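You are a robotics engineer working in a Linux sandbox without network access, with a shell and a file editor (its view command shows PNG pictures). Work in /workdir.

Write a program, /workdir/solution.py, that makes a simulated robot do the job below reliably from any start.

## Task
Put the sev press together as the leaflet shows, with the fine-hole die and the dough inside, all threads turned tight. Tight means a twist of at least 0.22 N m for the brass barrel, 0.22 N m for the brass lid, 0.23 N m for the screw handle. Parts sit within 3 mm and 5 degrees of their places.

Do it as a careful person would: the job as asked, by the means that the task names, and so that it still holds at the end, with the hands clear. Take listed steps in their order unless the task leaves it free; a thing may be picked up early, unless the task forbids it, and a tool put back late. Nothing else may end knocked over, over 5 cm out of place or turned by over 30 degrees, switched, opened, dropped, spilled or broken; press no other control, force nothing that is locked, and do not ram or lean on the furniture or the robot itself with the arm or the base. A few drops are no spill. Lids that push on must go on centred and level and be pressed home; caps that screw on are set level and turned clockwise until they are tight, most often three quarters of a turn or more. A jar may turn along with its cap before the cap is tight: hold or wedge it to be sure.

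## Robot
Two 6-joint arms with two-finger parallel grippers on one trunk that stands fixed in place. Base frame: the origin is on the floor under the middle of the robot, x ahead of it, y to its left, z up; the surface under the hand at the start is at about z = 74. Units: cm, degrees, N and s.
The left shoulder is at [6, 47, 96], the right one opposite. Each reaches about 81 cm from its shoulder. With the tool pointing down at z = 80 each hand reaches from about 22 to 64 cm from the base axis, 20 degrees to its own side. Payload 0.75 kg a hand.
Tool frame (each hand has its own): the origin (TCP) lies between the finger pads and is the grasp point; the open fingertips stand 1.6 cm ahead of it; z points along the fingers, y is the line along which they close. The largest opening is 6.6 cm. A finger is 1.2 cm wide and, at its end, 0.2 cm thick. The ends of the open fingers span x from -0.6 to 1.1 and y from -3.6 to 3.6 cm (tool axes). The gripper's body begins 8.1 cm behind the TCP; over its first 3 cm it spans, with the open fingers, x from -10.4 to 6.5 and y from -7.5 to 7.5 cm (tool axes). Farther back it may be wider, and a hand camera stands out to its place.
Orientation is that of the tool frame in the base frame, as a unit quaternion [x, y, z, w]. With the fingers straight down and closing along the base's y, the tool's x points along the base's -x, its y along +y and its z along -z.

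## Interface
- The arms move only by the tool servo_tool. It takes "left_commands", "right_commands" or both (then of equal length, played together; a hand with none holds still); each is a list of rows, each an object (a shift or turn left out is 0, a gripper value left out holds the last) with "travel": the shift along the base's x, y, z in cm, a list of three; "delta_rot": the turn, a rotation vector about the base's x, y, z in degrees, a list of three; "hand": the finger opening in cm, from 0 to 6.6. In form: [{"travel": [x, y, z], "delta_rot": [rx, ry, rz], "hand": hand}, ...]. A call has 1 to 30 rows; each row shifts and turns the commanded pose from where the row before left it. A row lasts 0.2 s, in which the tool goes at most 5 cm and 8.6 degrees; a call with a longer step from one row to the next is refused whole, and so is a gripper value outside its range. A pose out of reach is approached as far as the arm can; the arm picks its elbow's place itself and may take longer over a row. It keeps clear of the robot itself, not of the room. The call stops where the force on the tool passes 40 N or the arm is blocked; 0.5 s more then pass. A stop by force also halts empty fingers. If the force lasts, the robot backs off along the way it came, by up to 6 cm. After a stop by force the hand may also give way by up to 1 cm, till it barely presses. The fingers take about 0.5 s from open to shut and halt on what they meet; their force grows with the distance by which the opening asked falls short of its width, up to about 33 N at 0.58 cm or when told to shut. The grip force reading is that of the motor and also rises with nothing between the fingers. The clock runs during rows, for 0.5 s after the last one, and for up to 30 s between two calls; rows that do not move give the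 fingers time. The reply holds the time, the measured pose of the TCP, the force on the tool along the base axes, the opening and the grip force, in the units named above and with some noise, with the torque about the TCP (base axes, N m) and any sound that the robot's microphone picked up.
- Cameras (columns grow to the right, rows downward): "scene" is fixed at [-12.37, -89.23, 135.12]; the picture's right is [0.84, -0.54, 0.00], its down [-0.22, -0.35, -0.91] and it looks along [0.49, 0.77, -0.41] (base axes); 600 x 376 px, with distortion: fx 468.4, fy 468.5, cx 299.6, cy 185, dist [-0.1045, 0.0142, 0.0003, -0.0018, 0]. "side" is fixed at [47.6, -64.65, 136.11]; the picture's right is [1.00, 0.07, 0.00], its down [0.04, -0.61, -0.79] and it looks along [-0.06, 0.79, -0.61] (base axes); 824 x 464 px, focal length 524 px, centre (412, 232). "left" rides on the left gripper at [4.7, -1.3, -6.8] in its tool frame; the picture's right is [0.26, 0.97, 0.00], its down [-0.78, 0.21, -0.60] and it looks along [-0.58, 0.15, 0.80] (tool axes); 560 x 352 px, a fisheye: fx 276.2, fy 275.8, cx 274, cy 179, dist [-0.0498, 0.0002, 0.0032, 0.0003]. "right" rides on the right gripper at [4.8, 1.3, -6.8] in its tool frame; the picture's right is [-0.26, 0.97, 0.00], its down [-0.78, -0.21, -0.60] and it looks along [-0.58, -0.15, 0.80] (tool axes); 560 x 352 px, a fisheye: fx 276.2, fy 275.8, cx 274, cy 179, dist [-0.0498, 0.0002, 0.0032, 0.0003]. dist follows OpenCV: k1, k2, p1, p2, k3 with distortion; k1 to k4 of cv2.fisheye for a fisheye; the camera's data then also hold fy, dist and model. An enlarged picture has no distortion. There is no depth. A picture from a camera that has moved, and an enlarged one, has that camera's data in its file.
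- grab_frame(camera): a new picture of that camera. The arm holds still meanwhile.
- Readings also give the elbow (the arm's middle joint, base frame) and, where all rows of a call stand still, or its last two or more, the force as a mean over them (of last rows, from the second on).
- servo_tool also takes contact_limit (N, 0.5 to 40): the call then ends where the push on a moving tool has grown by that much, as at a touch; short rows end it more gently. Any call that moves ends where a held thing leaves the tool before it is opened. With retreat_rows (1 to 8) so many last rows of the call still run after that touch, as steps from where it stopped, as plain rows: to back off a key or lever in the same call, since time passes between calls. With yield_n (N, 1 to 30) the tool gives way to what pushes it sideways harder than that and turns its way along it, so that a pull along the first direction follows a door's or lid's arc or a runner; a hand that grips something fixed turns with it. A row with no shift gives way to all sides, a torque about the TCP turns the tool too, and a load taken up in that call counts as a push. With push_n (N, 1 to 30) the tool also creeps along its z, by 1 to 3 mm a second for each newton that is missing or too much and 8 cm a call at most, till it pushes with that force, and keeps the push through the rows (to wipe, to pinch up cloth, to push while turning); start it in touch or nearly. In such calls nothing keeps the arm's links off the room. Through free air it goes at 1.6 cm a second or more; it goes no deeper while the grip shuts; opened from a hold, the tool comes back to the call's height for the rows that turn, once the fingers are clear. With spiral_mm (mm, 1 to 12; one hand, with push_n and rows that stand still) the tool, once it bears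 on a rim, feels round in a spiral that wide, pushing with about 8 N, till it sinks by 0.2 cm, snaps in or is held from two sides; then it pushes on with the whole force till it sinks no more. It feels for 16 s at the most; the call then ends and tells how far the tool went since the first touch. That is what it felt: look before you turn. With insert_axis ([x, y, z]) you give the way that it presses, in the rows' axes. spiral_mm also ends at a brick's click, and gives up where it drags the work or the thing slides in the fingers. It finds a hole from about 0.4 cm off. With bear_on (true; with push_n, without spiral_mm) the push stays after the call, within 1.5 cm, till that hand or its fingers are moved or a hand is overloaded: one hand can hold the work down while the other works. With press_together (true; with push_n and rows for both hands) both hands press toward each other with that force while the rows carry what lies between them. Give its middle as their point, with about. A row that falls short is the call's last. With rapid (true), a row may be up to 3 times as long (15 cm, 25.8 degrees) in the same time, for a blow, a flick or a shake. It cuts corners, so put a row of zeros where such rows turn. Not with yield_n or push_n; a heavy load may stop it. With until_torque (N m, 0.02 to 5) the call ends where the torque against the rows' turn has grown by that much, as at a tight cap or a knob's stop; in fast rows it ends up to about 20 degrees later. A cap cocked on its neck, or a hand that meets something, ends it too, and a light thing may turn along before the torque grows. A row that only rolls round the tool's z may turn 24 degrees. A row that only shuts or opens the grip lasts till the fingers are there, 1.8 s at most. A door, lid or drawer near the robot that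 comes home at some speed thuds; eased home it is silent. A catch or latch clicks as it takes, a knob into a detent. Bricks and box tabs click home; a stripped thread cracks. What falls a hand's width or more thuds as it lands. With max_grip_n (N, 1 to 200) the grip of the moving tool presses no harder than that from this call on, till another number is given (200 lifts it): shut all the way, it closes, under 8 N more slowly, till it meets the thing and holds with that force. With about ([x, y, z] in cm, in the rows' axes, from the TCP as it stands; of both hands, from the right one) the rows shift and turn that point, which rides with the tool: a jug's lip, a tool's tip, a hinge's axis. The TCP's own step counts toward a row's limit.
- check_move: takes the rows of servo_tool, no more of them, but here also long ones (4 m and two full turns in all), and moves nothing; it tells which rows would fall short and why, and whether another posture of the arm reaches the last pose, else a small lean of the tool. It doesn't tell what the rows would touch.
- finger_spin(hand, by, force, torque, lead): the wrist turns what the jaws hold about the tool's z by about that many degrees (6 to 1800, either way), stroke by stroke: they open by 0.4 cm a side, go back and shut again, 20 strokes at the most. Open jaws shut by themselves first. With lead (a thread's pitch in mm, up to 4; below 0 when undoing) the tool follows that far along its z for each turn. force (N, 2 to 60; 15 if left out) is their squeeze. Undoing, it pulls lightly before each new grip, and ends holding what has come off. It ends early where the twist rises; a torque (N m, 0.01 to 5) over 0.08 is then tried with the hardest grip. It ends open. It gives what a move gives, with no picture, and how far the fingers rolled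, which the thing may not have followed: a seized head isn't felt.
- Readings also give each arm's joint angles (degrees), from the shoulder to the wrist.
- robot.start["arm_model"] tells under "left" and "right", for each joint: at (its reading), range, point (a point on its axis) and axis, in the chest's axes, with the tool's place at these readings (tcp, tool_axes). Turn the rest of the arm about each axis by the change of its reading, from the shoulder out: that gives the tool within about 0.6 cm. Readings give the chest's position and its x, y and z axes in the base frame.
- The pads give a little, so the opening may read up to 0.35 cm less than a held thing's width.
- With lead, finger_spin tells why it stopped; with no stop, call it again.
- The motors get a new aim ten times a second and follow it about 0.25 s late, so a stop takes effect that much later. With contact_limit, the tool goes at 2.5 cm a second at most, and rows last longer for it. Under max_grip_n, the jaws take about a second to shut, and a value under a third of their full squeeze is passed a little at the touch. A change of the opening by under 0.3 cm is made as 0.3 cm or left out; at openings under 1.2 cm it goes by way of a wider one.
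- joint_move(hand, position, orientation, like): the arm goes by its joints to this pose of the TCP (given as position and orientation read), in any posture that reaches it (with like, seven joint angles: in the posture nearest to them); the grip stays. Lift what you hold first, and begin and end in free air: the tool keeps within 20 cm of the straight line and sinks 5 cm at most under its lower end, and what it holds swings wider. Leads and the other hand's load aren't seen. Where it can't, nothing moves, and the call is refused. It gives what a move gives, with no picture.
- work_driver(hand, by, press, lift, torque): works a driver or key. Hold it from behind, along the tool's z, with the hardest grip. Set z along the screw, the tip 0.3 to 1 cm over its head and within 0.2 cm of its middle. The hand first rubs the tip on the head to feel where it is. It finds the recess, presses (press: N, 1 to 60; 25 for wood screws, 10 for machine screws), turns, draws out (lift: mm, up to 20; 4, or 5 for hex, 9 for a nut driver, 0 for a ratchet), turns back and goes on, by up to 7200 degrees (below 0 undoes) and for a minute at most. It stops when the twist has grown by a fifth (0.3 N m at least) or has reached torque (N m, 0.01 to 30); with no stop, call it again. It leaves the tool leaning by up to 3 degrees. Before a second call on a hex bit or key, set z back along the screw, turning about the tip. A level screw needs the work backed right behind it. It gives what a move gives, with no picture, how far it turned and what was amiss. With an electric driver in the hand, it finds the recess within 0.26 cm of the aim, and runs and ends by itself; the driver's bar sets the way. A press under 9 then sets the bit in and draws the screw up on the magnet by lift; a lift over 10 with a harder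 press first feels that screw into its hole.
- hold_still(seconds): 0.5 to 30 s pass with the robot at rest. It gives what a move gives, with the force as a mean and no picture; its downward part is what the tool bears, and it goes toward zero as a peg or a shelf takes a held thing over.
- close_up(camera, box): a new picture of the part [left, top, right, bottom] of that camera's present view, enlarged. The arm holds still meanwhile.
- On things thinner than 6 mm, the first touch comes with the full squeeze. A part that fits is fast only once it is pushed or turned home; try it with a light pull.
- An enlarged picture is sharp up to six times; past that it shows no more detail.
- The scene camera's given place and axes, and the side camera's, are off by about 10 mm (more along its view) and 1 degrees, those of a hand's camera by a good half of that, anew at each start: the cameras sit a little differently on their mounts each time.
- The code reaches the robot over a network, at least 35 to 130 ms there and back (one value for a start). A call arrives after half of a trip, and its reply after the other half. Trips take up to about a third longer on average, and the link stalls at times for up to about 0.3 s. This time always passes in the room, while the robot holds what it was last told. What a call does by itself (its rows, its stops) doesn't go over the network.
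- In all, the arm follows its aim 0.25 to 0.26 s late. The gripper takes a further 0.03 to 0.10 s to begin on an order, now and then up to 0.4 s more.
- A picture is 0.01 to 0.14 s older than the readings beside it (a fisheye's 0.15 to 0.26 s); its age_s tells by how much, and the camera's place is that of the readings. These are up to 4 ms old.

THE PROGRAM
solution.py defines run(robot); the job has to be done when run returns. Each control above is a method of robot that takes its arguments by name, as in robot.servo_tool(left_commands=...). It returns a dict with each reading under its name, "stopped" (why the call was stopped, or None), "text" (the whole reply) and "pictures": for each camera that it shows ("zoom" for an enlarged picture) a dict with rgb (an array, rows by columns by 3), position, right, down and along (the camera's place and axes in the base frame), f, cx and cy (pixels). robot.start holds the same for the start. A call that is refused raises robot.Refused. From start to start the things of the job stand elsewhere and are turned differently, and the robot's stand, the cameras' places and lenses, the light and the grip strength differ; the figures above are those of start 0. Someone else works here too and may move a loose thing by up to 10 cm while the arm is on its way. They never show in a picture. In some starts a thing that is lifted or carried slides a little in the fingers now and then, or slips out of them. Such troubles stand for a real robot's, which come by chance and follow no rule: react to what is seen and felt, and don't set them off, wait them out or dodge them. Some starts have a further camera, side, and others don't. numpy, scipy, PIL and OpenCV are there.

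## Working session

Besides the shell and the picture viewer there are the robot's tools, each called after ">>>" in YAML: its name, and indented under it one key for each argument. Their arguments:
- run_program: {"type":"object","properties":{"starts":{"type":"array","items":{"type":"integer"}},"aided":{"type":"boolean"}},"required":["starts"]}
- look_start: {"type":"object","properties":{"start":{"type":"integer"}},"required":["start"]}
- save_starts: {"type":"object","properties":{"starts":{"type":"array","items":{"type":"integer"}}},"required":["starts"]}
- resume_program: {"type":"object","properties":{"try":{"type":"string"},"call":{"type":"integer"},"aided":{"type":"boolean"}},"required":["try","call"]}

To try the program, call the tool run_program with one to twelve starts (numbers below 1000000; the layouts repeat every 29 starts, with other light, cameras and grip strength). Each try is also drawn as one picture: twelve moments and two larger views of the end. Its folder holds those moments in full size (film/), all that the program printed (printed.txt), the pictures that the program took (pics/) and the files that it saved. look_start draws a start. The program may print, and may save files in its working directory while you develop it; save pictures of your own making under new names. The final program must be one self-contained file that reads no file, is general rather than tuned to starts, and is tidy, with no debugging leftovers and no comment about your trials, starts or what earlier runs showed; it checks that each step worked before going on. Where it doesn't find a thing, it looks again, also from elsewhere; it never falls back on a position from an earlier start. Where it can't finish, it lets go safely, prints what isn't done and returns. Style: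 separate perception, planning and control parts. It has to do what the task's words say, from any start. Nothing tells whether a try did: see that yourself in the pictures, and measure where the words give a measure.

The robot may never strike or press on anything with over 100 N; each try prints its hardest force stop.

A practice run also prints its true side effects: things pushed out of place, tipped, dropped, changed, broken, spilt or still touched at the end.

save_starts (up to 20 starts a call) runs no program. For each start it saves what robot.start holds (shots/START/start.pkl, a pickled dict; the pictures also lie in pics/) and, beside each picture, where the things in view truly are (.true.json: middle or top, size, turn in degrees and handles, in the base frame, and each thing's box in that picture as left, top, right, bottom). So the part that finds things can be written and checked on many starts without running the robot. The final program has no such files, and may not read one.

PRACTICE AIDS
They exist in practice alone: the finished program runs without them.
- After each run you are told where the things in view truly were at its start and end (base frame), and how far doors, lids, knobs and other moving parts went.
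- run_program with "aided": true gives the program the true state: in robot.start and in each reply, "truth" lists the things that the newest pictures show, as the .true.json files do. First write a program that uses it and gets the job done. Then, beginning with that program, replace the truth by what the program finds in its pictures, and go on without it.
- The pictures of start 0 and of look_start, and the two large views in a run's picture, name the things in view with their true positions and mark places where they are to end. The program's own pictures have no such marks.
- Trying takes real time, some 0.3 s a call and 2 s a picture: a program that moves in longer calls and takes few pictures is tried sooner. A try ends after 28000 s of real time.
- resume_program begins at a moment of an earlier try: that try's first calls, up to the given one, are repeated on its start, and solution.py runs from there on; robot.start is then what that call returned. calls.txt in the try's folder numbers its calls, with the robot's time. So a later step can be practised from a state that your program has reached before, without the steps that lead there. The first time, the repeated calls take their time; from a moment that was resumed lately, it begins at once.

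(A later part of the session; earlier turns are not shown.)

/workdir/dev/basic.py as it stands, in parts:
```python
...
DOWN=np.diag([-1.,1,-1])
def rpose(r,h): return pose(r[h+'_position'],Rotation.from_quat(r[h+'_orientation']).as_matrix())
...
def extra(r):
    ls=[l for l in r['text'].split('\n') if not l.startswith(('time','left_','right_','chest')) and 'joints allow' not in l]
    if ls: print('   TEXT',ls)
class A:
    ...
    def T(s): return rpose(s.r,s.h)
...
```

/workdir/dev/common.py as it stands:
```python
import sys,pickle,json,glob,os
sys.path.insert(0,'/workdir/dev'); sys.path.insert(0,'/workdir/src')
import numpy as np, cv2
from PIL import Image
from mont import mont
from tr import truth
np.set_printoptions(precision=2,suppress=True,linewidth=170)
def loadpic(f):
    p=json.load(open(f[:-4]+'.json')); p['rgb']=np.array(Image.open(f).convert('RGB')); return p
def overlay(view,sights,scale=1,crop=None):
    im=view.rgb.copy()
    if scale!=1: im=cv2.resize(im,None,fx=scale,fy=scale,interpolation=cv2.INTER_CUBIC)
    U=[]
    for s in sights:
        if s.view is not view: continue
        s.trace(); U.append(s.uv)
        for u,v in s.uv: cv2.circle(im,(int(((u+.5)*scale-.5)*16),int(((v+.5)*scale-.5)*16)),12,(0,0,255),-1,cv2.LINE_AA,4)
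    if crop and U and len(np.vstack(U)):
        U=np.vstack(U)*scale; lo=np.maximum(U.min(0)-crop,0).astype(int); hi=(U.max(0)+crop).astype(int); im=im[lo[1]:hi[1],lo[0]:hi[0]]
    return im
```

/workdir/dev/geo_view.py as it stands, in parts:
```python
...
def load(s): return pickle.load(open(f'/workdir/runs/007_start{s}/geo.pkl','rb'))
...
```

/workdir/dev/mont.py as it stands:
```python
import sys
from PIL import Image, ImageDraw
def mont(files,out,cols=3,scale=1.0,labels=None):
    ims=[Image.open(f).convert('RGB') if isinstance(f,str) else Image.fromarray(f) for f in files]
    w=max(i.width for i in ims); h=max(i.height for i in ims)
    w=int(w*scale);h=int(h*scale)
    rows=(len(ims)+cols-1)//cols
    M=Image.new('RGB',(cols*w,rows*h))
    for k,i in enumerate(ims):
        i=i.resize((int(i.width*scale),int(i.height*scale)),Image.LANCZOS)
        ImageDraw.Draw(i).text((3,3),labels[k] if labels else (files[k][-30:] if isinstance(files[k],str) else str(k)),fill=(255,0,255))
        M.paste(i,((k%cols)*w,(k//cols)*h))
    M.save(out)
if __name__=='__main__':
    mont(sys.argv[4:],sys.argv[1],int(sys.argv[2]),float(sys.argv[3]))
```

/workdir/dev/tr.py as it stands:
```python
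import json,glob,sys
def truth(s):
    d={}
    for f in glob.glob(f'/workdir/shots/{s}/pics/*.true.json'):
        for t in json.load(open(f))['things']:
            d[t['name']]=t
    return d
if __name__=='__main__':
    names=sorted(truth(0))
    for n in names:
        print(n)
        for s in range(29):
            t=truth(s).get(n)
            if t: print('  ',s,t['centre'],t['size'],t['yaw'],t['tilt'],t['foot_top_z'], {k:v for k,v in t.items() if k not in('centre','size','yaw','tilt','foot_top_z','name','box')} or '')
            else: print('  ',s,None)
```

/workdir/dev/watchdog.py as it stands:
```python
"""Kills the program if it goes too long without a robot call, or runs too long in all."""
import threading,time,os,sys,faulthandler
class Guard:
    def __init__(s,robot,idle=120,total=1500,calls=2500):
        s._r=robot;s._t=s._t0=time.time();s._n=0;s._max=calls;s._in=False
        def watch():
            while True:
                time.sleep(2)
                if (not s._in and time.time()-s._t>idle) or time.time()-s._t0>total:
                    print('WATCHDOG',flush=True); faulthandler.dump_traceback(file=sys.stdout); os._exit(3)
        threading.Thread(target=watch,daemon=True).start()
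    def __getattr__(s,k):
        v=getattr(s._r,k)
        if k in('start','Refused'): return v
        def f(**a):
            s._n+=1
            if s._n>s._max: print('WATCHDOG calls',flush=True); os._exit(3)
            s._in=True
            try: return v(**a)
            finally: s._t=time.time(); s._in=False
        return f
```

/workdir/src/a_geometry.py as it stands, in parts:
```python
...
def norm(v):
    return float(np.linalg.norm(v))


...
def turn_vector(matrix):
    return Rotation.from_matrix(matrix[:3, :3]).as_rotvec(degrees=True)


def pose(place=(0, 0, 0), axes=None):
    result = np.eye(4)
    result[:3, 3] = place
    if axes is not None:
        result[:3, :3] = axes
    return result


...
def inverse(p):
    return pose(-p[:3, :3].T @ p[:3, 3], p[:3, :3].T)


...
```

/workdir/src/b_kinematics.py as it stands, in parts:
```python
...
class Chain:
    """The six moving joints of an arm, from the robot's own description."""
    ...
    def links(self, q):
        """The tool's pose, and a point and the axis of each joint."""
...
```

```bash
cd /workdir; timeout 60 python -c "
import sys; sys.path.insert(0,'dev')
from common import *
from b_kinematics import *
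for s in (0,7):
  st=pickle.load(open(f'shots/{s}/start.pkl','rb'))
  print(st['chest position'],st['chest axes'])
  for h in('left','right'):
    c=Chain(st,h); T,P,A=c.links(np.zeros(6)); np.set_printoptions(precision=3); print(h);print(T[:3]);print(np.c_[P,A])
"; grep -h "" runs/010*/printed.txt | head -40; ls runs
```

```text
[-0.02, -0.0, 96.0] [[1.0, 0.0004, 0.0], [-0.0004, 1.0, 0.0], [0.0, 0.0, 1.0]]
left
[[  1.      0.     -0.001  11.887]
 [ -0.      1.     -0.     47.002]
 [  0.001   0.      1.    175.971]]
[[  5.961  47.002  91.2     0.      0.     -1.   ]
 [  5.961  47.002  96.     -0.      1.      0.   ]
 [ 11.911  47.004 125.995  -0.      1.      0.   ]
 [ 11.902  47.003 145.996   0.     -0.     -1.   ]
 [ 11.902  47.003 155.996  -0.      1.      0.   ]
 [ 11.9    47.    166.469   0.      0.     -1.   ]]
right
[[  1.     -0.001  -0.001  11.948]
 [  0.001   1.     -0.    -46.996]
 [  0.001   0.      1.    175.97 ]]
[[  5.999 -46.998  91.2     0.      0.      1.   ]
 [  5.999 -46.998  96.     -0.      1.      0.   ]
 [ 11.955 -46.993 126.002  -0.      1.      0.   ]
 [ 11.957 -46.999 146.001   0.      0.      1.   ]
 [ 11.957 -46.994 155.995  -0.      1.      0.   ]
 [ 11.949 -46.995 166.467  -0.     -0.      1.   ]]
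[-0.01, -0.01, 96.01] [[1.0, 0.0, 0.0], [0.0, 1.0, 0.0], [0.0, 0.0, 1.0]]
left
[[  1.      0.001  -0.001  11.936]
 [ -0.001   1.     -0.     46.989]
 [  0.001   0.      1.    175.98 ]]
[[  5.99   46.99   91.21    0.      0.     -1.   ]
 [  5.99   46.99   96.01    0.      1.      0.   ]
 [ 11.943  46.994 126.007   0.      1.     -0.   ]
 [ 11.934  46.984 146.01    0.      0.     -1.   ]
 [ 11.939  46.992 156.006  -0.      1.      0.   ]
 [ 11.938  46.993 166.478   0.      0.     -1.   ]]
right
[[  1.     -0.001  -0.001  11.917]
 [  0.001   1.     -0.    -47.008]
 [  0.001   0.      1.    175.981]]
[[  5.99  -47.01   91.2     0.      0.      1.   ]
 [  5.99  -47.01   96.01    0.      1.      0.   ]
 [ 11.94  -47.011 126.005   0.      1.     -0.   ]
 [ 11.929 -47.008 146.003  -0.      0.      1.   ]
 [ 11.929 -47.014 156.006   0.      1.      0.   ]
 [ 11.921 -47.008 166.488  -0.     -0.      1.   ]]
[ 41.2  38.6  61.6   1.2  71.6 -45.9]
1.7
[ 1.26 -1.14 -0.14] [14.8, 8.5, 0.9] 1.73
[ 2.23 -2.19 -0.14] [15.2, 3.2, 1.7] 1.62
   TEXT ['stopped in row 4 (right hand): the held thing left the tool; the commanded pose is now the measured one']
STOP stopped in row 4 (right hand): the held thing left the tool; the commanded pose is now the measured one
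[ 3.14 -3.6  -0.38] [-0.4, 0.3, 0.2] 0.0
[ 3.54 -4.03 -0.96] [5.9, 4.5, -2.1] 0.0
[ 3.89 -4.3  -0.86] [6.1, 2.3, -2.7] 0.0
[ 4.28 -4.63 -0.81] [7.1, 1.3, -2.4] 0.0
[ 3.14 -3.56 -0.78] [4.6, 4.9, -2.4] 0.0
[ 3.28 -3.67 -0.77] [3.6, 4.6, -3.1] 0.0
002_start1
004_start0
005_start9
006_start0
007_start1
007_start2
007_start4
008_start22
008_start4
008_start6
009_start13
010_start13
011_start2
```

```bash
cd /workdir; cp src/b_kinematics.py dev/old_kin.py; cat > src/b_kinematics.py <<'EOF'
from a_geometry import *  # DEV

# ======================================================================================
# Kinematics of one arm. Joint angles and poses may come as whole arrays of them.
# ======================================================================================

JOINTS = [0, 1, 3, 4, 5, 6]


def _about(axis, degrees):
    """Rotation matrices about the y (1) or z (2) axis."""
    c, s = np.cos(np.radians(degrees)), np.sin(np.radians(degrees))
    i, j = (axis + 1) % 3, (axis + 2) % 3
    result = np.zeros(np.shape(degrees) + (3, 3))
    result[..., axis, axis], result[..., i, i], result[..., j, j] = 1, c, c
    result[..., j, i], result[..., i, j] = s, -s
    return result


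class Chain:
    """An arm that stands straight up at zero: a swivel, two hinges and a ball wrist."""

    def __init__(self, start, side):
        model = start['arm_model'][side]
        points = np.array(model['point'])[JOINTS]
        self.low, self.high = np.array(model['range'])[JOINTS].T
        self.sense = np.sign(model['axis'][0][2])
        self.shoulder = np.array(start['chest position']) + points[1]
        at = np.array(model['at'])[JOINTS]
        self.upper = (points[2] - points[1]) @ _about(2, self.sense * at[0]) @ _about(1, at[1]) * [1, 0, 1]
        self.fore = norm(points[4] - points[2])
        self.hand = norm(model['tcp'] - points[4])
        self.straight = math.degrees(math.atan2(self.upper[0], self.upper[2]))

    def links(self, q):
        """The tool's pose, and a point and the axis of each joint."""
        q = np.asarray(q, float)
        swivel = _about(2, self.sense * q[..., 0])
        upper = swivel @ _about(1, q[..., 1])
        fore = upper @ _about(1, q[..., 2])
        fork = fore @ _about(2, self.sense * q[..., 3])
        axes = fork @ _about(1, q[..., 4]) @ _about(2, self.sense * q[..., 5])
        elbow = self.shoulder + upper @ self.upper
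        wrist = elbow + self.fore * fore[..., 2]
        tool = np.zeros(q.shape[:-1] + (4, 4))
        tool[..., :3, :3], tool[..., :3, 3], tool[..., 3, 3] = axes, wrist + self.hand * axes[..., 2], 1
        shoulder = np.broadcast_to(self.shoulder, elbow.shape)
        return (tool, np.stack([shoulder, shoulder, elbow, wrist, wrist, wrist], -2),
                np.stack([self.sense * swivel[..., 2], swivel[..., 1], swivel[..., 1], self.sense * fore[..., 2],
                          fork[..., 1], self.sense * axes[..., 2]], -2))

    def forward(self, q):
        return self.links(q)[0]

    def jacobian(self, q, point):
        """The shift (cm) of a point that rides on the tool, and its turn (degrees), per degree of each joint."""
        _, points, axes = self.links(q)
        return np.vstack([np.radians(np.cross(axes, point - points)).T, axes.T])

    def solve(self, tool):
        """The joint angles with the elbow up and the wrist bent downward; NaN where the arm is too short."""
        wrist = tool[..., :3, 3] - self.hand * tool[..., :3, 2] - self.shoulder
        swivel = np.degrees(np.arctan2(wrist[..., 1], wrist[..., 0]))
        out, up, upper = np.hypot(wrist[..., 0], wrist[..., 1]), wrist[..., 2], norm(self.upper)
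        cosine = (out ** 2 + up ** 2 - upper ** 2 - self.fore ** 2) / (2 * upper * self.fore)
        bend = np.arccos(np.where(np.abs(cosine) <= 1, cosine, np.nan))
        lean = np.degrees(np.arctan2(out, up) - np.arctan2(self.fore * np.sin(bend), upper + self.fore * np.cos(bend)))
        fore = _about(2, swivel) @ _about(1, lean + np.degrees(bend))
        rest = np.swapaxes(fore, -1, -2) @ tool[..., :3, :3]
        fork = np.degrees(np.arctan2(rest[..., 1, 2], rest[..., 0, 2]))
        pitch = np.degrees(np.arctan2(np.hypot(rest[..., 0, 2], rest[..., 1, 2]), rest[..., 2, 2]))
        roll = np.degrees(np.arctan2(rest[..., 2, 1], -rest[..., 2, 0]))
        return np.stack([self.sense * swivel, lean - self.straight, np.degrees(bend) + self.straight,
                         self.sense * fork, pitch, self.sense * roll], -1)

    def margin(self, q):
        """How far the joints are from their ends, from a straight elbow and from a straight wrist."""
        low = np.array([self.low[0], self.low[1], self.straight + 10, self.low[3], 10, self.low[5]])
        return np.nan_to_num(np.minimum(q - low, self.high - q).min(-1), nan=-99.0)
EOF
timeout 60 python -c "
import sys; sys.path.insert(0,'dev')
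from common import *
from b_kinematics import *
from basic import rpose
for s in (0,7,12,20):
  st=pickle.load(open(f'shots/{s}/start.pkl','rb'))
  for h in('left','right'):
    c=Chain(st,h); q=np.array(st['arm_model'][h]['at'])[JOINTS]; T=rpose(st,h); F=c.forward(q)
    print(c.upper,round(c.fore,3),round(c.hand,3),c.shoulder,F[:3,3]-T[:3,3],turn_vector(F@inverse(T)),c.solve(T)-q)
q=np.random.uniform([-90,-30,25,-100,10,-170],[90,60,130,100,120,170],(1000,6)); d=c.solve(c.forward(q))-q; print(np.abs(d).max(0))
print([ (round(pickle.load(open(f'shots/{s}/start.pkl','rb'))['chest axes'][0][1],4)) for s in range(29)])
"
```

```text
[ 5.95 -0.   30.  ] 30.001 19.975 [ 5.98 47.   96.  ] [-0.02  0.    0.01] [ 0.03  0.07 -0.02] [-0.01 -0.01  0.03 -0.03 -0.1   0.02]
[ 5.96  0.   30.  ] 29.993 19.975 [  5.98 -47.    96.  ] [-0.04 -0.03  0.02] [ 0.01 -0.01  0.03] [-0.02  0.11 -0.13 -0.    0.04  0.02]
[ 5.95  0.   30.  ] 29.999 19.974 [ 5.99 46.99 96.01] [-0.02 -0.01  0.03] [-0.05  0.04 -0.03] [-0.    0.02  0.02 -0.06 -0.02  0.02]
[ 5.95 -0.   29.99] 30.001 19.975 [  5.99 -47.01  96.01] [-0.03 -0.02 -0.  ] [-0.08  0.03  0.05] [-0.02  0.04 -0.05  0.06 -0.04  0.02]
[ 5.96 -0.   30.  ] 30.0 19.975 [ 6.01 47.   96.  ] [-0.   -0.02  0.02] [ 0.01 -0.   -0.04] [-0.02 -0.03  0.08  0.01 -0.05  0.01]
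[ 5.96  0.   30.01] 29.999 19.973 [  6.01 -47.    96.  ] [-0.01 -0.01  0.03] [-0.06  0.05 -0.04] [-0.   -0.03  0.08  0.01 -0.13 -0.04]
[ 5.96  0.   30.  ] 29.999 19.974 [ 6.   47.   95.99] [-0.01  0.01 -0.02] [-0.    0.02 -0.09] [ 0.01  0.01 -0.06 -0.01  0.03  0.1 ]
[ 5.95 -0.   30.  ] 30.003 19.975 [  6.   -47.    95.99] [-0.02  0.01 -0.  ] [0.06 0.12 0.05] [ 0.03  0.   -0.01 -0.13  0.01  0.07]
[180.    20.54   0.   221.91  27.61  44.93]
[0.0004, 0.0, 0.0004, 0.0, 0.0004, 0.0, 0.0, 0.0, 0.0, 0.0, 0.0, 0.0, 0.0004, 0.0004, 0.0004, 0.0, 0.0, 0.0004, 0.0004, 0.0004, 0.0, 0.0, 0.0004, 0.0, 0.0, 0.0, 0.0, 0.0, 0.0]
```

```bash
cd /workdir; cat > solution.py <<'EOF'
import sys; sys.path.insert(0,'/workdir/dev')
from basic import *
np.set_printoptions(precision=2,suppress=True,linewidth=170)
def run(robot):
    robot=Guard(robot,total=600)
    h='right'; ch=Chain(robot.start,h); S=dict(r=robot.start,cmd=rpose(robot.start,h)); log=[]
    def go(qs,tag,**k):
        rows=[]
        for q in qs:
            T=ch.forward(q); c=S['cmd']; rows.append(dict(travel=(T[:3,3]-c[:3,3]).tolist(),delta_rot=turn_vector(T[:3,:3]@c[:3,:3].T).tolist())); S['cmd']=T
        r=robot.servo_tool(right_commands=rows,**k); extra(r)
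        log.append((tag,np.array(qs[-1]),np.array(r[h+'_joint angles'])[JOINTS],rpose(r,h),r[h+'_contact_force'],r[h+'_torque'],r['time']))
    q=ch.solve(S['cmd'])
    for tag,P in (('far',pose((38,-5,92),DOWN)),('near',pose((35,-28,90),DOWN))):
        q1=ch.solve(P); go([q+(q1-q)*i/12 for i in range(1,13)],tag+' go'); q=q1
        for i in range(3): go([q],tag+' wait')
        go([q]*15,tag+' wait')
        for s,n in((1,10),(-1,14),(1,8)):
            for i in range(n): q=q+s*0.3; go([q],tag+' step')
        for s in (1,-1,1,-1):
            go([q+s*a for a in (3,3,-2,-2,1.4,1.4,-1,-1,.6,.6,-.3,0)],tag+' dither%d'%s)
        for s in (1,-1,1,-1):
            go([q+s*a for a in (2,4,4,4,3,2,1,0,0)],tag+' from%d'%s)
    pickle.dump(log,open('log.pkl','wb'))
EOF
```

```text
(no output)
```

>>> run_program:
  starts: [24,2]

```text
start 24: the program crashed; ended at 33 s after 38 calls; force stops 0; side effects: none; picture: runs/012_start24/film.png
truly, at the start (base frame, cm): press stand middle [36.4, -5.0, 77.2], turned -71.0 degrees; catch dish middle [38.8, 22.6, 76.3], turned -90.0 degrees; brass yoke middle [50.3, 19.1, 76.2], turned -90.0 degrees; fine-hole die middle [23.2, 27.0, 75.4], turned -13.0 degrees; dough roll middle [45.7, -43.9, 76.8], turned 26.0 degrees; brass piston middle [36.6, -27.4, 76.7], turned -89.0 degrees; brass barrel middle [45.1, -32.9, 78.0], turned -139.0 degrees; brass lid middle [36.1, -36.9, 77.0], turned -89.0 degrees; screw handle middle [25.9, -27.9, 76.2], turned 120.0 degrees; barrel board middle [37.2, -32.4, 76.1], turned -89.0 degrees; star die middle [27.5, 15.0, 75.7], turned -90.0 degrees; napkin middle [35.6, -67.9, 75.5], its own corners [[38.2, -65.4, 74.0], [42.6, -71.4, 75.9], [37.0, -81.0, 74.1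], [24.5, -58.9, 74.1]], 38% lying open; die board middle [39.3, 19.1, 74.5], turned -90.0 degrees
truly, at the end (base frame, cm): press stand middle [36.4, -5.0, 77.2], turned -71.0 degrees; catch dish middle [38.8, 22.6, 76.3], turned -90.0 degrees; brass yoke middle [50.3, 19.1, 76.2], turned -90.0 degrees; fine-hole die middle [23.2, 27.0, 75.4], turned -13.0 degrees; dough roll middle [45.7, -43.9, 76.8], turned 26.0 degrees; brass piston middle [36.6, -27.4, 76.7], turned -89.0 degrees; brass barrel middle [45.1, -32.9, 78.0], turned -139.0 degrees; brass lid middle [36.1, -36.9, 77.0], turned -89.0 degrees; screw handle middle [25.9, -27.9, 76.2], turned 120.0 degrees; star die middle [27.5, 15.0, 75.7], turned -90.0 degrees; die board middle [39.3, 19.1, 74.5], turned -90.0 degrees; barrel board middle [37.2, -32.4, 76.1], turned -89.0 degrees; leaflet middle [68.8, -10.4, 87.3], turned -90.0 degrees
Traceback (most recent call last):
  File "solution.py", line 21, in run
    go([q+s*a for a in (3,3,-2,-2,1.4,1.4,-1,-1,.6,.6,-.3,0)],tag+' dither%d'%s)
    ~~^^^^^^^^^^^^^^^^^^^^^^^^^^^^^^^^^^^^^^^^^^^^^^^^^^^^^^^^^^^^^^^^^^^^^^^^^^
  File "solution.py", line 11, in go
    r=robot.servo_tool(right_commands=rows,**k); extra(r)
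  File "/workdir/dev/watchdog.py", line 19, in f
    try: return v(**a)
                ~^^^^^
Refused: row 1 steps farther than a row can; nothing moved

start 2: the program crashed; ended at 34 s after 38 calls; force stops 0; side effects: none; picture: runs/012_start2/film.png
truly, at the start (base frame, cm): press stand middle [40.3, -1.2, 77.2], turned -84.0 degrees; catch dish middle [38.0, 27.5, 76.3], turned -90.0 degrees; brass yoke middle [40.2, 15.2, 76.2], turned -175.0 degrees; fine-hole die middle [29.3, 39.6, 74.7], turned -139.0 degrees; dough roll middle [49.8, -24.3, 77.8], turned -5.0 degrees; brass piston middle [37.0, -22.0, 76.7], turned -90.0 degrees; brass barrel middle [48.4, -35.0, 78.0], turned -2.0 degrees; brass lid middle [36.3, -31.5, 77.0], turned -90.0 degrees; screw handle middle [42.4, -14.3, 76.0], turned -173.0 degrees; star die middle [26.7, 20.0, 75.7], turned -90.0 degrees; barrel board middle [37.5, -27.0, 76.1], turned -90.0 degrees; die board middle [38.5, 24.0, 74.5], turned -90.0 degrees; leaflet middle [66.0, -3.1, 87.3], turned -86.0 degrees
truly, at the end (base frame, cm): press stand middle [40.3, -1.2, 77.2], turned -84.0 degrees; catch dish middle [38.0, 27.5, 76.3], turned -90.0 degrees; brass yoke middle [40.2, 15.2, 76.2], turned -175.0 degrees; fine-hole die middle [29.3, 39.6, 74.7], turned -139.0 degrees; dough roll middle [49.8, -24.3, 77.8], turned -5.0 degrees; brass piston middle [37.0, -22.0, 76.7], turned -90.0 degrees; brass barrel middle [48.4, -35.0, 78.0], turned -2.0 degrees; brass lid middle [36.3, -31.5, 77.0], turned -90.0 degrees; screw handle middle [42.4, -14.3, 76.0], turned -173.0 degrees; barrel board middle [37.5, -27.0, 76.1], turned -90.0 degrees; star die middle [26.7, 20.0, 75.7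], turned -90.0 degrees; leaflet middle [66.0, -3.1, 87.3], turned -86.0 degrees; die board middle [38.5, 24.0, 74.5], turned -90.0 degrees
Traceback (most recent call last):
  File "solution.py", line 21, in run
    go([q+s*a for a in (3,3,-2,-2,1.4,1.4,-1,-1,.6,.6,-.3,0)],tag+' dither%d'%s)
    ~~^^^^^^^^^^^^^^^^^^^^^^^^^^^^^^^^^^^^^^^^^^^^^^^^^^^^^^^^^^^^^^^^^^^^^^^^^^
  File "solution.py", line 11, in go
    r=robot.servo_tool(right_commands=rows,**k); extra(r)
  File "/workdir/dev/watchdog.py", line 19, in f
    try: return v(**a)
                ~^^^^^
Refused: row 1 steps farther than a row can; nothing moved
```

```bash
cd /workdir; python - <<'EOF'
s=open('solution.py').read()
s=s.replace("(3,3,-2,-2,1.4,1.4,-1,-1,.6,.6,-.3,0)","(1.5,2,0.3,-1.5,-1.5,0,1.1,1.1,-.7,-.7,.4,.4,0)").replace("(2,4,4,4,3,2,1,0,0)","(1.5,3,4,4,3,2,1,0,0)")
s=s.replace("r[h+'_torque'],r['time']))","r[h+'_torque'],r['time'])); pickle.dump(log,open('log.pkl','wb'))")
open('solution.py','w').write(s)
EOF
```

```text
(no output)
```

>>> run_program:
  starts: [24,2]
  aided: true

```text
start 24: the program ran to its end; ended at 111 s after 90 calls; force stops 0; side effects: none; picture: runs/013_start24/film.png
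truly, at the start (base frame, cm): press stand middle [36.4, -5.0, 77.2], turned -71.0 degrees; catch dish middle [38.8, 22.6, 76.3], turned -90.0 degrees; brass yoke middle [50.3, 19.1, 76.2], turned -90.0 degrees; fine-hole die middle [23.2, 27.0, 75.4], turned -13.0 degrees; dough roll middle [45.7, -43.9, 76.8], turned 26.0 degrees; brass piston middle [36.6, -27.4, 76.7], turned -89.0 degrees; brass barrel middle [45.1, -32.9, 78.0], turned -139.0 degrees; brass lid middle [36.1, -36.9, 77.0], turned -89.0 degrees; screw handle middle [25.9, -27.9, 76.2], turned 120.0 degrees; barrel board middle [37.2, -32.4, 76.1], turned -89.0 degrees; star die middle [27.5, 15.0, 75.7], turned -90.0 degrees; napkin middle [35.6, -67.9, 75.5], its own corners [[38.2, -65.4, 74.0], [42.6, -71.4, 75.9], [37.0, -81.0, 74.1], [24.5, -58.9, 74.1]], 38% lying open; die board middle [39.3, 19.1, 74.5], turned -90.0 degrees
truly, at the end (base frame, cm): press stand middle [36.4, -5.0, 77.2], turned -71.0 degrees; catch dish middle [38.8, 22.6, 76.3], turned -90.0 degrees; brass yoke middle [50.3, 19.1, 76.2], turned -90.0 degrees; fine-hole die middle [23.2, 27.0, 75.4], turned -13.0 degrees; dough roll middle [45.7, -43.9, 76.8], turned 26.0 degrees; brass piston middle [36.6, -27.4, 76.7], turned -89.0 degrees; brass barrel middle [45.1, -32.9, 78.0], turned -139.0 degrees; brass lid middle [36.1, -36.9, 77.0], turned -89.0 degrees; screw handle middle [25.9, -27.9, 76.2], turned 120.0 degrees; barrel board middle [37.2, -32.4, 76.1], turned -89.0 degrees; star die middle [27.5, 15.0, 75.7], turned -90.0 degrees; die board middle [39.3, 19.1, 74.5], turned -90.0 degrees; leaflet middle [68.8, -10.4, 87.3], turned -90.0 degrees; napkin middle [35.6, -67.9, 75.5], its own corners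 [[38.2, -65.4, 74.0], [42.6, -71.4, 75.9], [37.0, -81.0, 74.1], [24.5, -58.9, 74.1]], 38% lying open

start 2: the program ran to its end; ended at 111 s after 90 calls; force stops 0; side effects: none; picture: runs/013_start2/film.png
truly, at the start (base frame, cm): press stand middle [40.3, -1.2, 77.2], turned -84.0 degrees; catch dish middle [38.0, 27.5, 76.3], turned -90.0 degrees; brass yoke middle [40.2, 15.2, 76.2], turned -175.0 degrees; fine-hole die middle [29.3, 39.6, 74.7], turned -139.0 degrees; dough roll middle [49.8, -24.3, 77.8], turned -5.0 degrees; brass piston middle [37.0, -22.0, 76.7], turned -90.0 degrees; brass barrel middle [48.4, -35.0, 78.0], turned -2.0 degrees; brass lid middle [36.3, -31.5, 77.0], turned -90.0 degrees; screw handle middle [42.4, -14.3, 76.0], turned -173.0 degrees; star die middle [26.7, 20.0, 75.7], turned -90.0 degrees; barrel board middle [37.5, -27.0, 76.1], turned -90.0 degrees; die board middle [38.5, 24.0, 74.5], turned -90.0 degrees; leaflet middle [66.0, -3.1, 87.3], turned -86.0 degrees
truly, at the end (base frame, cm): press stand middle [40.3, -1.2, 77.2], turned -84.0 degrees; catch dish middle [38.0, 27.5, 76.3], turned -90.0 degrees; brass yoke middle [40.2, 15.2, 76.2], turned -175.0 degrees; fine-hole die middle [29.3, 39.6, 74.7], turned -139.0 degrees; dough roll middle [49.8, -24.3, 77.8], turned -5.0 degrees; brass piston middle [37.0, -22.0, 76.7], turned -90.0 degrees; brass barrel middle [48.4, -35.0, 78.0], turned -2.0 degrees; brass lid middle [36.3, -31.5, 77.0], turned -90.0 degrees; screw handle middle [42.4, -14.3, 76.0], turned -173.0 degrees; barrel board middle [37.5, -27.0, 76.1], turned -90.0 degrees; star die middle [26.7, 20.0, 75.7], turned -90.0 degrees; die board middle [38.5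, 24.0, 74.5], turned -90.0 degrees; napkin middle [35.7, -62.9, 75.5], its own corners [[38.2, -60.4, 74.0], [42.6, -66.4, 75.9], [37.0, -76.0, 74.1], [24.5, -53.9, 74.1]], 38% lying open; leaflet middle [66.0, -3.1, 87.3], turned -86.0 degrees
```

```bash
cd /workdir; timeout 60 python -c "
import sys; sys.path.insert(0,'dev')
from common import *
from b_kinematics import *
np.set_printoptions(precision=1)
L=pickle.load(open('runs/013_start24/log.pkl','rb')); L2=pickle.load(open('runs/013_start2/log.pkl','rb'))
for i,(a,b) in enumerate(zip(L,L2)):
    if 'near' in a[0] and 'step' in a[0] and i%4: continue
    print(f'{a[0]:13s}',a[2]-a[1],np.array(a[4]),'|',b[2]-b[1]) 
print(L[0][1],L[-1][1])
"
```

```text
far go        [ 0.3 -0.1  1.3 -0.5 -0.3 -0.4] [-5.5 -6.4 -0.9] | [-0.2 -0.6  1.4  0.  -0.3 -0.3]
far wait      [ 0.2 -0.1  1.2 -0.6 -0.3 -0.4] [-5.6 -5.8  0.3] | [-0.2 -0.6  1.3  0.  -0.3 -0.3]
far wait      [ 0.2 -0.1  1.2 -0.6 -0.3 -0.4] [-4.3 -5.5 -0.4] | [-0.2 -0.6  1.3  0.  -0.3 -0.3]
far wait      [ 0.2  0.   1.1 -0.6 -0.3 -0.4] [-4.4 -6.2 -0.8] | [-0.2 -0.6  1.3  0.  -0.4 -0.3]
far wait      [ 0.2  0.   1.  -0.6 -0.3 -0.3] [-4.6 -4.  -0.2] | [-0.2 -0.5  1.2  0.  -0.4 -0.3]
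far step      [-0.1  0.2  0.7 -0.9 -0.1 -0.2] [-3.7 -6.1 -0.7] | [-0.3 -0.5  0.8 -0.3 -0.4 -0.4]
far step      [-0.2  0.2  0.4 -0.8 -0.1  0. ] [-2.2 -3.   1. ] | [-0.2 -0.4  0.7 -0.2 -0.2 -0.3]
far step      [ 0.  -0.1  0.4 -0.9 -0.5  0.1] [0.7 0.7 1.4] | [-0.2 -0.7  0.8 -0.5 -0.7 -0.3]
far step      [-0.1 -0.2  0.2 -1.  -0.4  0.1] [0.7 1.4 1.9] | [-0.2 -0.7  0.9 -0.3 -0.8 -0.3]
far step      [-0.1  0.2 -0.  -0.9 -0.1 -0.1] [-1.7 -2.5  0.2] | [-0.3 -0.4  0.6 -0.3 -0.3 -0.4]
far step      [-0.1  0.1 -0.1 -0.8 -0.2 -0.3] [0.2 0.9 0.8] | [-0.3 -0.5  0.5 -0.3 -0.3 -0. ]
far step      [ 0.   0.2 -0.1 -1.  -0.1  0.2] [-0.2  0.   1.6] | [-0.1 -0.5  0.5 -0.6 -0.5  0.1]
far step      [-0.1  0.   0.1 -0.9 -0.3  0. ] [1.8 1.4 2.2] | [-0.2 -0.8  0.9 -0.5 -0.9 -0. ]
far step      [-0.1  0.   0.1 -0.8 -0.3 -0.2] [ 0.1 -1.   1.3] | [-0.2 -0.5  0.8 -0.4 -0.6 -0.1]
far step      [-0.1  0.2 -0.1 -0.7  0.1 -0.2] [-2.1 -3.   0.8] | [-0.3 -0.5  0.6 -0.3 -0.6 -0.3]
far step      [ 0.2  0.5  0.2 -0.8  0.2  0.1] [-1.4 -0.9  0.1] | [-0.  -0.2  1.  -0.2 -0.7 -0. ]
far step      [ 0.3  0.8  0.5 -0.5 -0.2  0.3] [ 0.8  1.7 -0.7] | [ 0.3  0.1  1.2  0.  -0.4  0.3]
far step      [ 0.4  1.1  0.7 -0.7  0.   0.6] [-0.7 -0.7 -1.2] | [ 0.3  0.4  1.2  0.1 -0.7  0.4]
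far step      [ 0.4  1.3  1.  -0.8 -0.3  0.7] [ 1.8  4.1 -1.5] | [ 0.5  0.7  1.2 -0.3 -0.7  0.6]
far step      [ 0.3  1.4  1.1 -0.6 -0.1  0.1] [-0.8  0.1 -2. ] | [ 0.5  0.9  1.4 -0.1 -0.6  0.7]
far step      [ 0.5  1.5  1.  -0.8 -0.1  0.4] [ 0.7  0.6 -3.3] | [ 0.5  1.   1.4 -0.3 -0.4  0.8]
far step      [ 0.2  1.5  1.2 -0.5 -0.3  0.2] [ 0.4  1.4 -2. ] | [ 0.6  0.9  1.4 -0.3 -0.9  0.9]
far step      [ 0.4  1.5  1.  -0.6 -0.3  0.5] [ 2.   2.4 -2. ] | [ 0.5  0.9  1.2 -0.2 -0.7  0.3]
far step      [ 0.4  1.7  0.8 -0.6  0.   0.7] [-1.  -0.2 -3. ] | [ 0.4  0.8  1.6 -0.1 -0.7  0.3]
far step      [ 0.4  1.7  0.8 -0.6  0.   0.3] [-0.6  0.  -4. ] | [ 0.5  1.1  1.3 -0.1 -0.4  0.4]
far step      [ 0.5  1.6  1.  -0.6  0.   0.4] [-0.9 -0.2 -3. ] | [ 0.5  1.   1.5  0.  -0.6  0.4]
far step      [ 0.4  1.6  0.9 -0.6  0.1  0.5] [ 0.3  0.  -1.9] | [ 0.4  1.2  1.1 -0.1 -0.3  0.3]
far step      [ 0.4  1.5  1.  -0.6 -0.1  0.6] [ 1.1  0.4 -2.7] | [ 0.4  1.1  1.2  0.  -0.3  0.3]
far step      [ 0.3  1.7  0.9 -0.5  0.   0.7] [-0.4  0.7 -1.9] | [ 0.4  1.3  0.8  0.  -0.4  0.3]
far step      [ 0.   1.4  0.6 -0.8 -0.3  0.2] [ 2.9  2.1 -1.5] | [ 0.1  0.8  0.9 -0.3 -0.9 -0.1]
far step      [ 0.   1.1  0.3 -1.1 -0.2  0.1] [ 2.1  2.1 -0.8] | [-0.2  0.5  1.3 -0.4 -1.2 -0.4]
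far step      [-0.2  0.8 -0.  -1.  -0.1 -0.2] [0.1 0.6 0.2] | [-0.2  0.2  1.  -0.5 -0.7  0.1]
far step      [-0.2  0.4 -0.  -0.8 -0.1 -0.3] [1.3 0.1 1.1] | [-0.3 -0.1  0.7 -0.2 -0.7 -0.1]
far step      [-0.1  0.2 -0.  -0.7  0.1 -0.4] [-0.6 -1.8  0.7] | [-0.2 -0.4  1.2 -0.5 -1.   0.1]
far step      [ 0.  -0.1  0.5 -0.9 -0.5  0.2] [1.  0.8 0.9] | [-0.3 -0.6  1.1 -0.3 -0.9  0.1]
far step      [-0.1  0.   0.3 -0.8 -0.2 -0.1] [0.4 0.3 1.4] | [-0.3 -0.6  0.8 -0.3 -0.8 -0.1]
far step      [-0.2 -0.2  0.2 -0.7 -0.3 -0.2] [0.6 1.2 0.7] | [-0.2 -0.7  1.  -0.3 -0.9 -0. ]
far dither1   [ 0.3  0.7  0.8 -0.8 -0.1  0.2] [-0.8 -0.9 -0.6] | [-0.   0.3  1.5 -0.1 -0.7  0.2]
far dither-1  [ 0.   0.6  0.6 -0.7 -0.6  0.4] [ 1.1  1.9 -0.3] | [-0.   0.5  0.9 -0.3 -0.4 -0. ]
far dither1   [ 0.5  1.   0.6 -0.7 -0.2  0.5] [ 0.5  1.1 -0.1] | [ 0.1  0.7  0.7  0.  -0.5  0.3]
far dither-1  [ 0.1  1.1  0.4 -0.8 -0.5  0.1] [0.8 0.6 0.1] | [-0.1  0.   1.5 -0.3 -1.  -0.1]
far from1     [ 0.4  1.6  0.7 -0.6  0.   0.4] [-0.3 -0.3 -2.7] | [ 0.3  0.5  2.3  0.  -1.   0.7]
far from-1    [ 0.1 -0.2  0.3 -1.  -0.3  0.3] [0.9 0.1 1.5] | [-0.1 -0.7  0.9 -0.5 -0.8 -0. ]
far from1     [ 0.4  1.7  0.7 -0.6  0.2  0.8] [-0.5 -0.8 -2.5] | [ 0.3  0.9  1.5 -0.1 -0.7  0.6]
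far from-1    [ 0.   0.  -0.  -1.  -0.3  0. ] [0.5 1.7 1.3] | [-0.  -0.6  0.8 -0.4 -0.7 -0.2]
near go       [ 0.7  0.6 -0.1 -0.6  0.   1.2] [3.7 3.7 0. ] | [-0.  -0.2  0.4  0.3  0.1 -0.2]
near wait     [ 0.7  0.6  0.1 -0.7 -0.1  1.2] [ 3.8  3.9 -1.4] | [-0.  -0.3  0.5  0.3  0.1 -0.2]
near wait     [ 0.7  0.6  0.1 -0.7 -0.1  1.2] [ 3.5  3.  -0.8] | [-0.  -0.3  0.5  0.3  0.1 -0.2]
near wait     [ 0.7  0.5  0.1 -0.7 -0.1  1.2] [ 3.4  3.8 -0.3] | [-0.  -0.3  0.5  0.3  0.1 -0.2]
near wait     [ 0.7  0.5  0.2 -0.7 -0.1  1.1] [ 3.7  1.9 -1. ] | [-0.1 -0.3  0.6  0.3  0.1 -0.3]
near step     [-0.1 -0.4  0.2 -0.6 -0.2  0.1] [2.2 1.1 0.2] | [-0.5 -1.   0.2  0.2  0.  -0.6]
near step     [-0.2 -0.7  0.3 -0.5 -0.5  0.1] [1.  0.4 1.4] | [-0.3 -1.1  0.3 -0.1 -0.1 -0. ]
near step     [ 0.1 -0.3  0.5 -0.4 -0.2  0.5] [0.2 1.2 0.8] | [ 0.1 -0.9  0.6  0.2  0.  -0. ]
near step     [ 0.5  0.6  1.  -0.4 -0.1  0.7] [-0.2  0.1 -2.2] | [ 0.3 -0.   0.9  0.4  0.  -0. ]
near step     [ 0.4  0.5  0.9 -0.4 -0.3  0.7] [ 0.5  0.8 -3.4] | [ 0.3 -0.   1.   0.2  0.1  0.1]
near step     [ 0.7  0.8  0.8 -0.6  0.1  0.8] [-0.6 -0.7 -2.8] | [ 0.1  0.3  0.8  0.4  0.1 -0. ]
near step     [-0.  -0.3  0.1 -0.5 -0.2  0.2] [1.2 0.1 1.5] | [-0.5 -0.6  0.4  0.4 -0.3 -0.6]
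near step     [-0.1 -0.5  0.2 -0.6 -0.3  0.1] [0.6 0.1 1.3] | [-0.3 -1.1  0.6  0.1 -0.3 -0.2]
near dither1  [ 0.4  0.1  0.5 -0.4 -0.2  0.7] [ 0.7 -0.1 -0.1] | [ 0.1 -0.5  0.7  0.4  0.   0.1]
near dither-1 [-0.1  0.3  0.3 -0.7 -0.3  0.3] [ 1.7  1.2 -1.2] | [-0.1 -0.5  0.6  0.  -0.2 -0.1]
near dither1  [ 0.2 -0.   0.6 -0.4 -0.1  0.4] [-0.5 -0.3 -0.4] | [-0.  -0.4  0.6  0.4  0.  -0. ]
near dither-1 [-0.1 -0.   0.6 -0.7 -0.3  0.1] [ 0.  -0.4 -0.9] | [-0.3 -0.5  0.7  0.1 -0.2 -0.3]
near from1    [ 0.3  0.7  0.5 -0.3  0.3  0.7] [-0.6  0.3 -2.5] | [ 0.4 -0.1  1.   0.4  0.2  0.3]
near from-1   [-0.2 -0.3 -0.2 -0.6 -0.1 -0. ] [ 0.1 -0.6  1.6] | [-0.5 -1.2  0.6 -0.1 -0.4 -0.5]
near from1    [ 0.4  0.5  0.8 -0.3 -0.1  0.7] [ 0.9  1.  -2.5] | [ 0.3 -0.   0.8  0.1  0.3  0.5]
near from-1   [-0.1 -0.4 -0.  -0.7 -0.2  0.2] [0.4 0.6 2. ] | [-0.4 -0.9  0.1 -0.1  0.  -0.4]
[52.7 37.8 60.   0.  82.2 52.7] [ 34.4   6.8 116.2   1.2  60.6  34.4]
```

```bash
cd /workdir; timeout 60 python -c "
import sys; sys.path.insert(0,'dev')
from common import *
from b_kinematics import *
ch=Chain(pickle.load(open('shots/24/start.pkl','rb')),'right')
L=pickle.load(open('runs/013_start24/log.pkl','rb'))
p=None
for i,a in enumerate(L[:37]):
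    T=ch.forward(a[1]); q=ch.solve(a[3])
    print(f'{a[0]:10s}',a[3][:3,3]-T[:3,3],turn_vector(a[3]@inverse(T)),(q-p) if p is not None else '',np.array(a[5])); p=q
"
```

```text
far go     [-0.3  -0.29 -0.54] [-1.03  0.11  0.69]  [-0.05  0.04  0.08]
far wait   [-0.22 -0.29 -0.55] [-1.03 -0.    0.69] [-0.03  0.06 -0.09 -0.09 -0.04 -0.02] [-0.04  0.08  0.04]
far wait   [-0.21 -0.28 -0.55] [-1.03 -0.11  0.57] [ 0.03 -0.02  0.04 -0.09 -0.09  0.16] [-0.03  0.06  0.01]
far wait   [-0.2  -0.27 -0.54] [-1.03 -0.11  0.57] [-0.    0.03 -0.07  0.    0.04 -0.  ] [-0.03  0.1   0.05]
far wait   [-0.16 -0.23 -0.51] [-0.92 -0.11  0.57] [-0.03  0.05 -0.14  0.07  0.   -0.05] [-0.02  0.03  0.09]
far step   [ 0.18 -0.43 -0.52] [-1.18 -0.43  0.28] [ 0.04  0.44  0.07 -0.12  0.4   0.4 ] [ 0.06 -0.05  0.07]
far step   [ 0.26 -0.35 -0.31] [-0.75 -0.41 -0.25] [0.17 0.23 0.01 0.59 0.34 0.65] [-0.02 -0.05  0.1 ]
far step   [ 0.29 -0.2  -0.08] [-0.31 -0.95 -0.08] [ 0.43 -0.04  0.44  0.13 -0.18  0.3 ] [-0.01 -0.07  0.04]
far step   [ 0.37 -0.14  0.05] [-0.31 -1.13 -0.02] [ 0.33  0.39 -0.13  0.14  0.54  0.31] [-0.03  0.06  0.07]
far step   [ 0.37 -0.25 -0.2 ] [-0.65 -0.62  0.15] [ 0.15  0.69  0.11  0.49  0.68 -0.04] [ 0.01 -0.08  0.09]
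far step   [ 0.34 -0.1  -0.01] [-0.18 -0.79  0.3 ] [0.38 0.05 0.34 0.43 0.03 0.2 ] [ 0.02 -0.11  0.03]
far step   [ 0.32 -0.12 -0.12] [-0.65 -0.97 -0.07] [ 0.44  0.5   0.17 -0.06  0.5   0.9 ] [ 0.05 -0.07  0.07]
far step   [ 0.39 -0.17 -0.08] [-0.27 -0.79  0.08] [ 0.09  0.12  0.53  0.63  0.06 -0.13] [-0.06  0.01  0.06]
far step   [ 0.36 -0.16 -0.03] [-0.23 -0.71  0.13] [0.3  0.26 0.28 0.37 0.38 0.23] [ 0.04 -0.06  0.06]
far step   [ 0.31 -0.2  -0.09] [-0.53 -0.51  0.2 ] [0.33 0.49 0.11 0.28 0.67 0.29] [ 0.01 -0.06  0.08]
far step   [-0.02 -0.25 -0.5 ] [-1.15 -0.13  0.16] [-0.03  0.    0.03 -0.29 -0.22  0.01] [0.   0.04 0.03]
far step   [-0.17 -0.17 -0.93] [-1.19  0.14  0.09] [-0.19  0.04 -0.06 -0.08 -0.7  -0.19] [-0.02  0.06 -0.05]
far step   [-0.34 -0.33 -1.32] [-1.9   0.41 -0.06] [-0.19 -0.03  0.03 -0.46 -0.16 -0.  ] [ 0.06  0.04 -0.11]
far step   [-0.33 -0.4  -1.69] [-2.26  0.46 -0.22] [-0.29  0.03 -0.17 -0.47 -0.44 -0.09] [-0.05  0.04 -0.03]
far step   [-0.4  -0.48 -1.83] [-2.26  0.87  0.16] [-0.41 -0.31 -0.   -0.03 -0.34 -0.86] [-0.01 -0.01 -0.09]
far step   [-0.48 -0.37 -1.87] [-2.48  0.71  0.23] [-0.06 -0.15 -0.51 -0.56 -0.15 -0.07] [-0.04  0.02 -0.05]
far step   [-0.34 -0.47 -1.93] [-2.25  1.01 -0.07] [-0.63 -0.33 -0.14  0.05 -0.44 -0.41] [-0.01  0.08 -0.06]
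far step   [-0.41 -0.28 -1.81] [-2.12  0.74 -0.12] [-0.06 -0.35 -0.48 -0.44 -0.33  0.01] [-0.03  0.05 -0.03]
far step   [-0.4  -0.29 -1.94] [-2.32  0.94 -0.18] [-0.32 -0.06 -0.48 -0.28 -0.08 -0.28] [ 0.08 -0.04 -0.04]
far step   [-0.44 -0.28 -1.97] [-2.41  1.03  0.11] [-0.27 -0.27 -0.31 -0.3  -0.2  -0.57] [ 0.06  0.01 -0.07]
far step   [-0.51 -0.3  -2.  ] [-2.48  1.13  0.06] [-0.26 -0.38 -0.11 -0.29 -0.29 -0.21] [-0.02  0.09 -0.07]
far step   [-0.44 -0.35 -1.95] [-2.43  1.12 -0.1 ] [-0.41 -0.39 -0.26 -0.3  -0.3  -0.25] [ 0.05  0.06 -0.08]
far step   [-0.43 -0.27 -1.96] [-2.37  1.   -0.15] [-0.22 -0.3  -0.31 -0.38 -0.41 -0.17] [-0.02  0.07 -0.06]
far step   [-0.37 -0.27 -2.07] [-2.41  1.23 -0.31] [-0.4  -0.06 -0.55 -0.17 -0.12 -0.27] [ 0.01  0.1  -0.07]
far step   [ 0.07 -0.3  -1.57] [-1.8   0.31 -0.03] [ 0.03 -0.14  0.15 -0.02 -0.18 -0.2 ] [ 0.04 -0.07 -0.04]
far step   [ 0.25 -0.29 -1.11] [-1.51 -0.26  0.01] [ 0.25 -0.01 -0.01  0.04  0.35  0.24] [-0.02 -0.05  0.04]
far step   [ 0.43 -0.32 -0.68] [-1.1  -0.48  0.06] [ 0.1  -0.02  0.05  0.39  0.42  0.04] [ 0.01 -0.11  0.06]
far step   [ 0.42 -0.25 -0.39] [-0.69 -0.46  0.23] [0.25 0.05 0.18 0.57 0.36 0.05] [ 0.   -0.08  0.05]
far step   [ 0.27 -0.24 -0.17] [-0.6  -0.43  0.28] [ 0.42 -0.02  0.45  0.37  0.43  0.36] [ 0.03 -0.08  0.02]
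far step   [ 0.26 -0.24 -0.19] [-0.52 -0.87 -0.13] [ 0.41  0.03  0.81  0.02 -0.26  0.87] [-0.03 -0.03  0.06]
far step   [ 0.29 -0.25 -0.09] [-0.54 -0.72 -0.08] [ 0.22  0.36 -0.    0.41  0.65  0.16] [-0.03 -0.03  0.08]
far step   [ 0.39 -0.22  0.02] [-0.2  -0.79  0.08] [0.18 0.19 0.26 0.43 0.14 0.  ] [ 0.03 -0.02  0.07]
```

```bash
cd /workdir
python dev/mont.py /tmp/m.png 2 1 shots/3/pics/000_left.png shots/9/pics/000_right.png shots/17/pics/000_left.png shots/26/pics/000_scene.png
```

```text
(no output)
```

View /tmp/m.png

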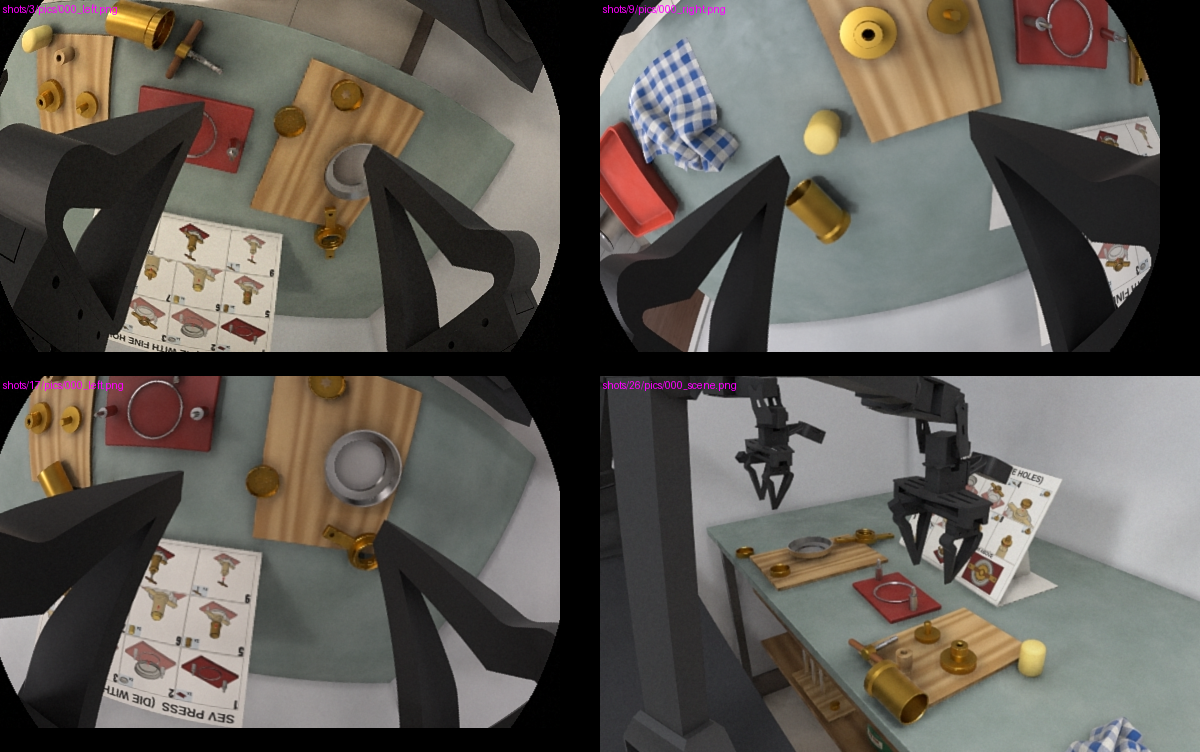

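```bash
cd /workdir; timeout 60 python -c "
import sys; sys.path.insert(0,'dev')
from common import *
from b_kinematics import *
for s in(24,2):
  ch=Chain(pickle.load(open(f'shots/{s}/start.pkl','rb')),'right')
  L=pickle.load(open(f'runs/013_start{s}/log.pkl','rb'))
  for tag in('far','near'):
    E=[];TA=[]
    for a in L:
      if not a[0].startswith(tag): continue
      q=ch.solve(a[3]); J=ch.jacobian(q,a[3][:3,3]); J[:3]=np.degrees(J[:3])/100
      E.append(q-a[1]); TA.append(J.T@np.r_[a[4],a[5]])
    E=np.array(E);TA=np.array(TA)
    print(s,tag,'K',np.array([np.polyfit(E[:,j],TA[:,j],1)[0] for j in range(6)]),'corr',np.array([np.corrcoef(E[:,j],TA[:,j])[0,1] for j in range(6)]),'tau sd',TA.std(0),'tau mean',TA.mean(0))
"
```

```text
24 far K [0.22 0.94 1.35 0.39 0.42 0.11] corr [0.19 0.78 0.62 0.51 0.13 0.68] tau sd [0.27 0.84 0.9  0.13 0.63 0.06] tau mean [ 0.05  0.27  0.29  0.01  0.12 -0.01]
24 near K [0.24 1.19 2.01 0.29 0.13 0.14] corr [0.42 0.86 0.88 0.26 0.08 0.81] tau sd [0.17 0.71 0.84 0.16 0.32 0.07] tau mean [-0.01  0.09 -0.25  0.   -0.21  0.  ]
2 far K [0.5  0.65 0.79 0.42 1.47 0.15] corr [0.56 0.59 0.27 0.53 0.47 0.84] tau sd [0.27 0.76 1.03 0.15 0.76 0.06] tau mean [ 0.02  0.1   0.   -0.01 -0.05 -0.02]
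2 near K [ 0.32  1.01  1.61  0.58 -0.22  0.17] corr [ 0.49  0.88  0.73  0.66 -0.16  0.69] tau sd [0.19 0.58 0.66 0.16 0.29 0.07] tau mean [-0.02  0.12 -0.2  -0.03 -0.19 -0.  ]
```

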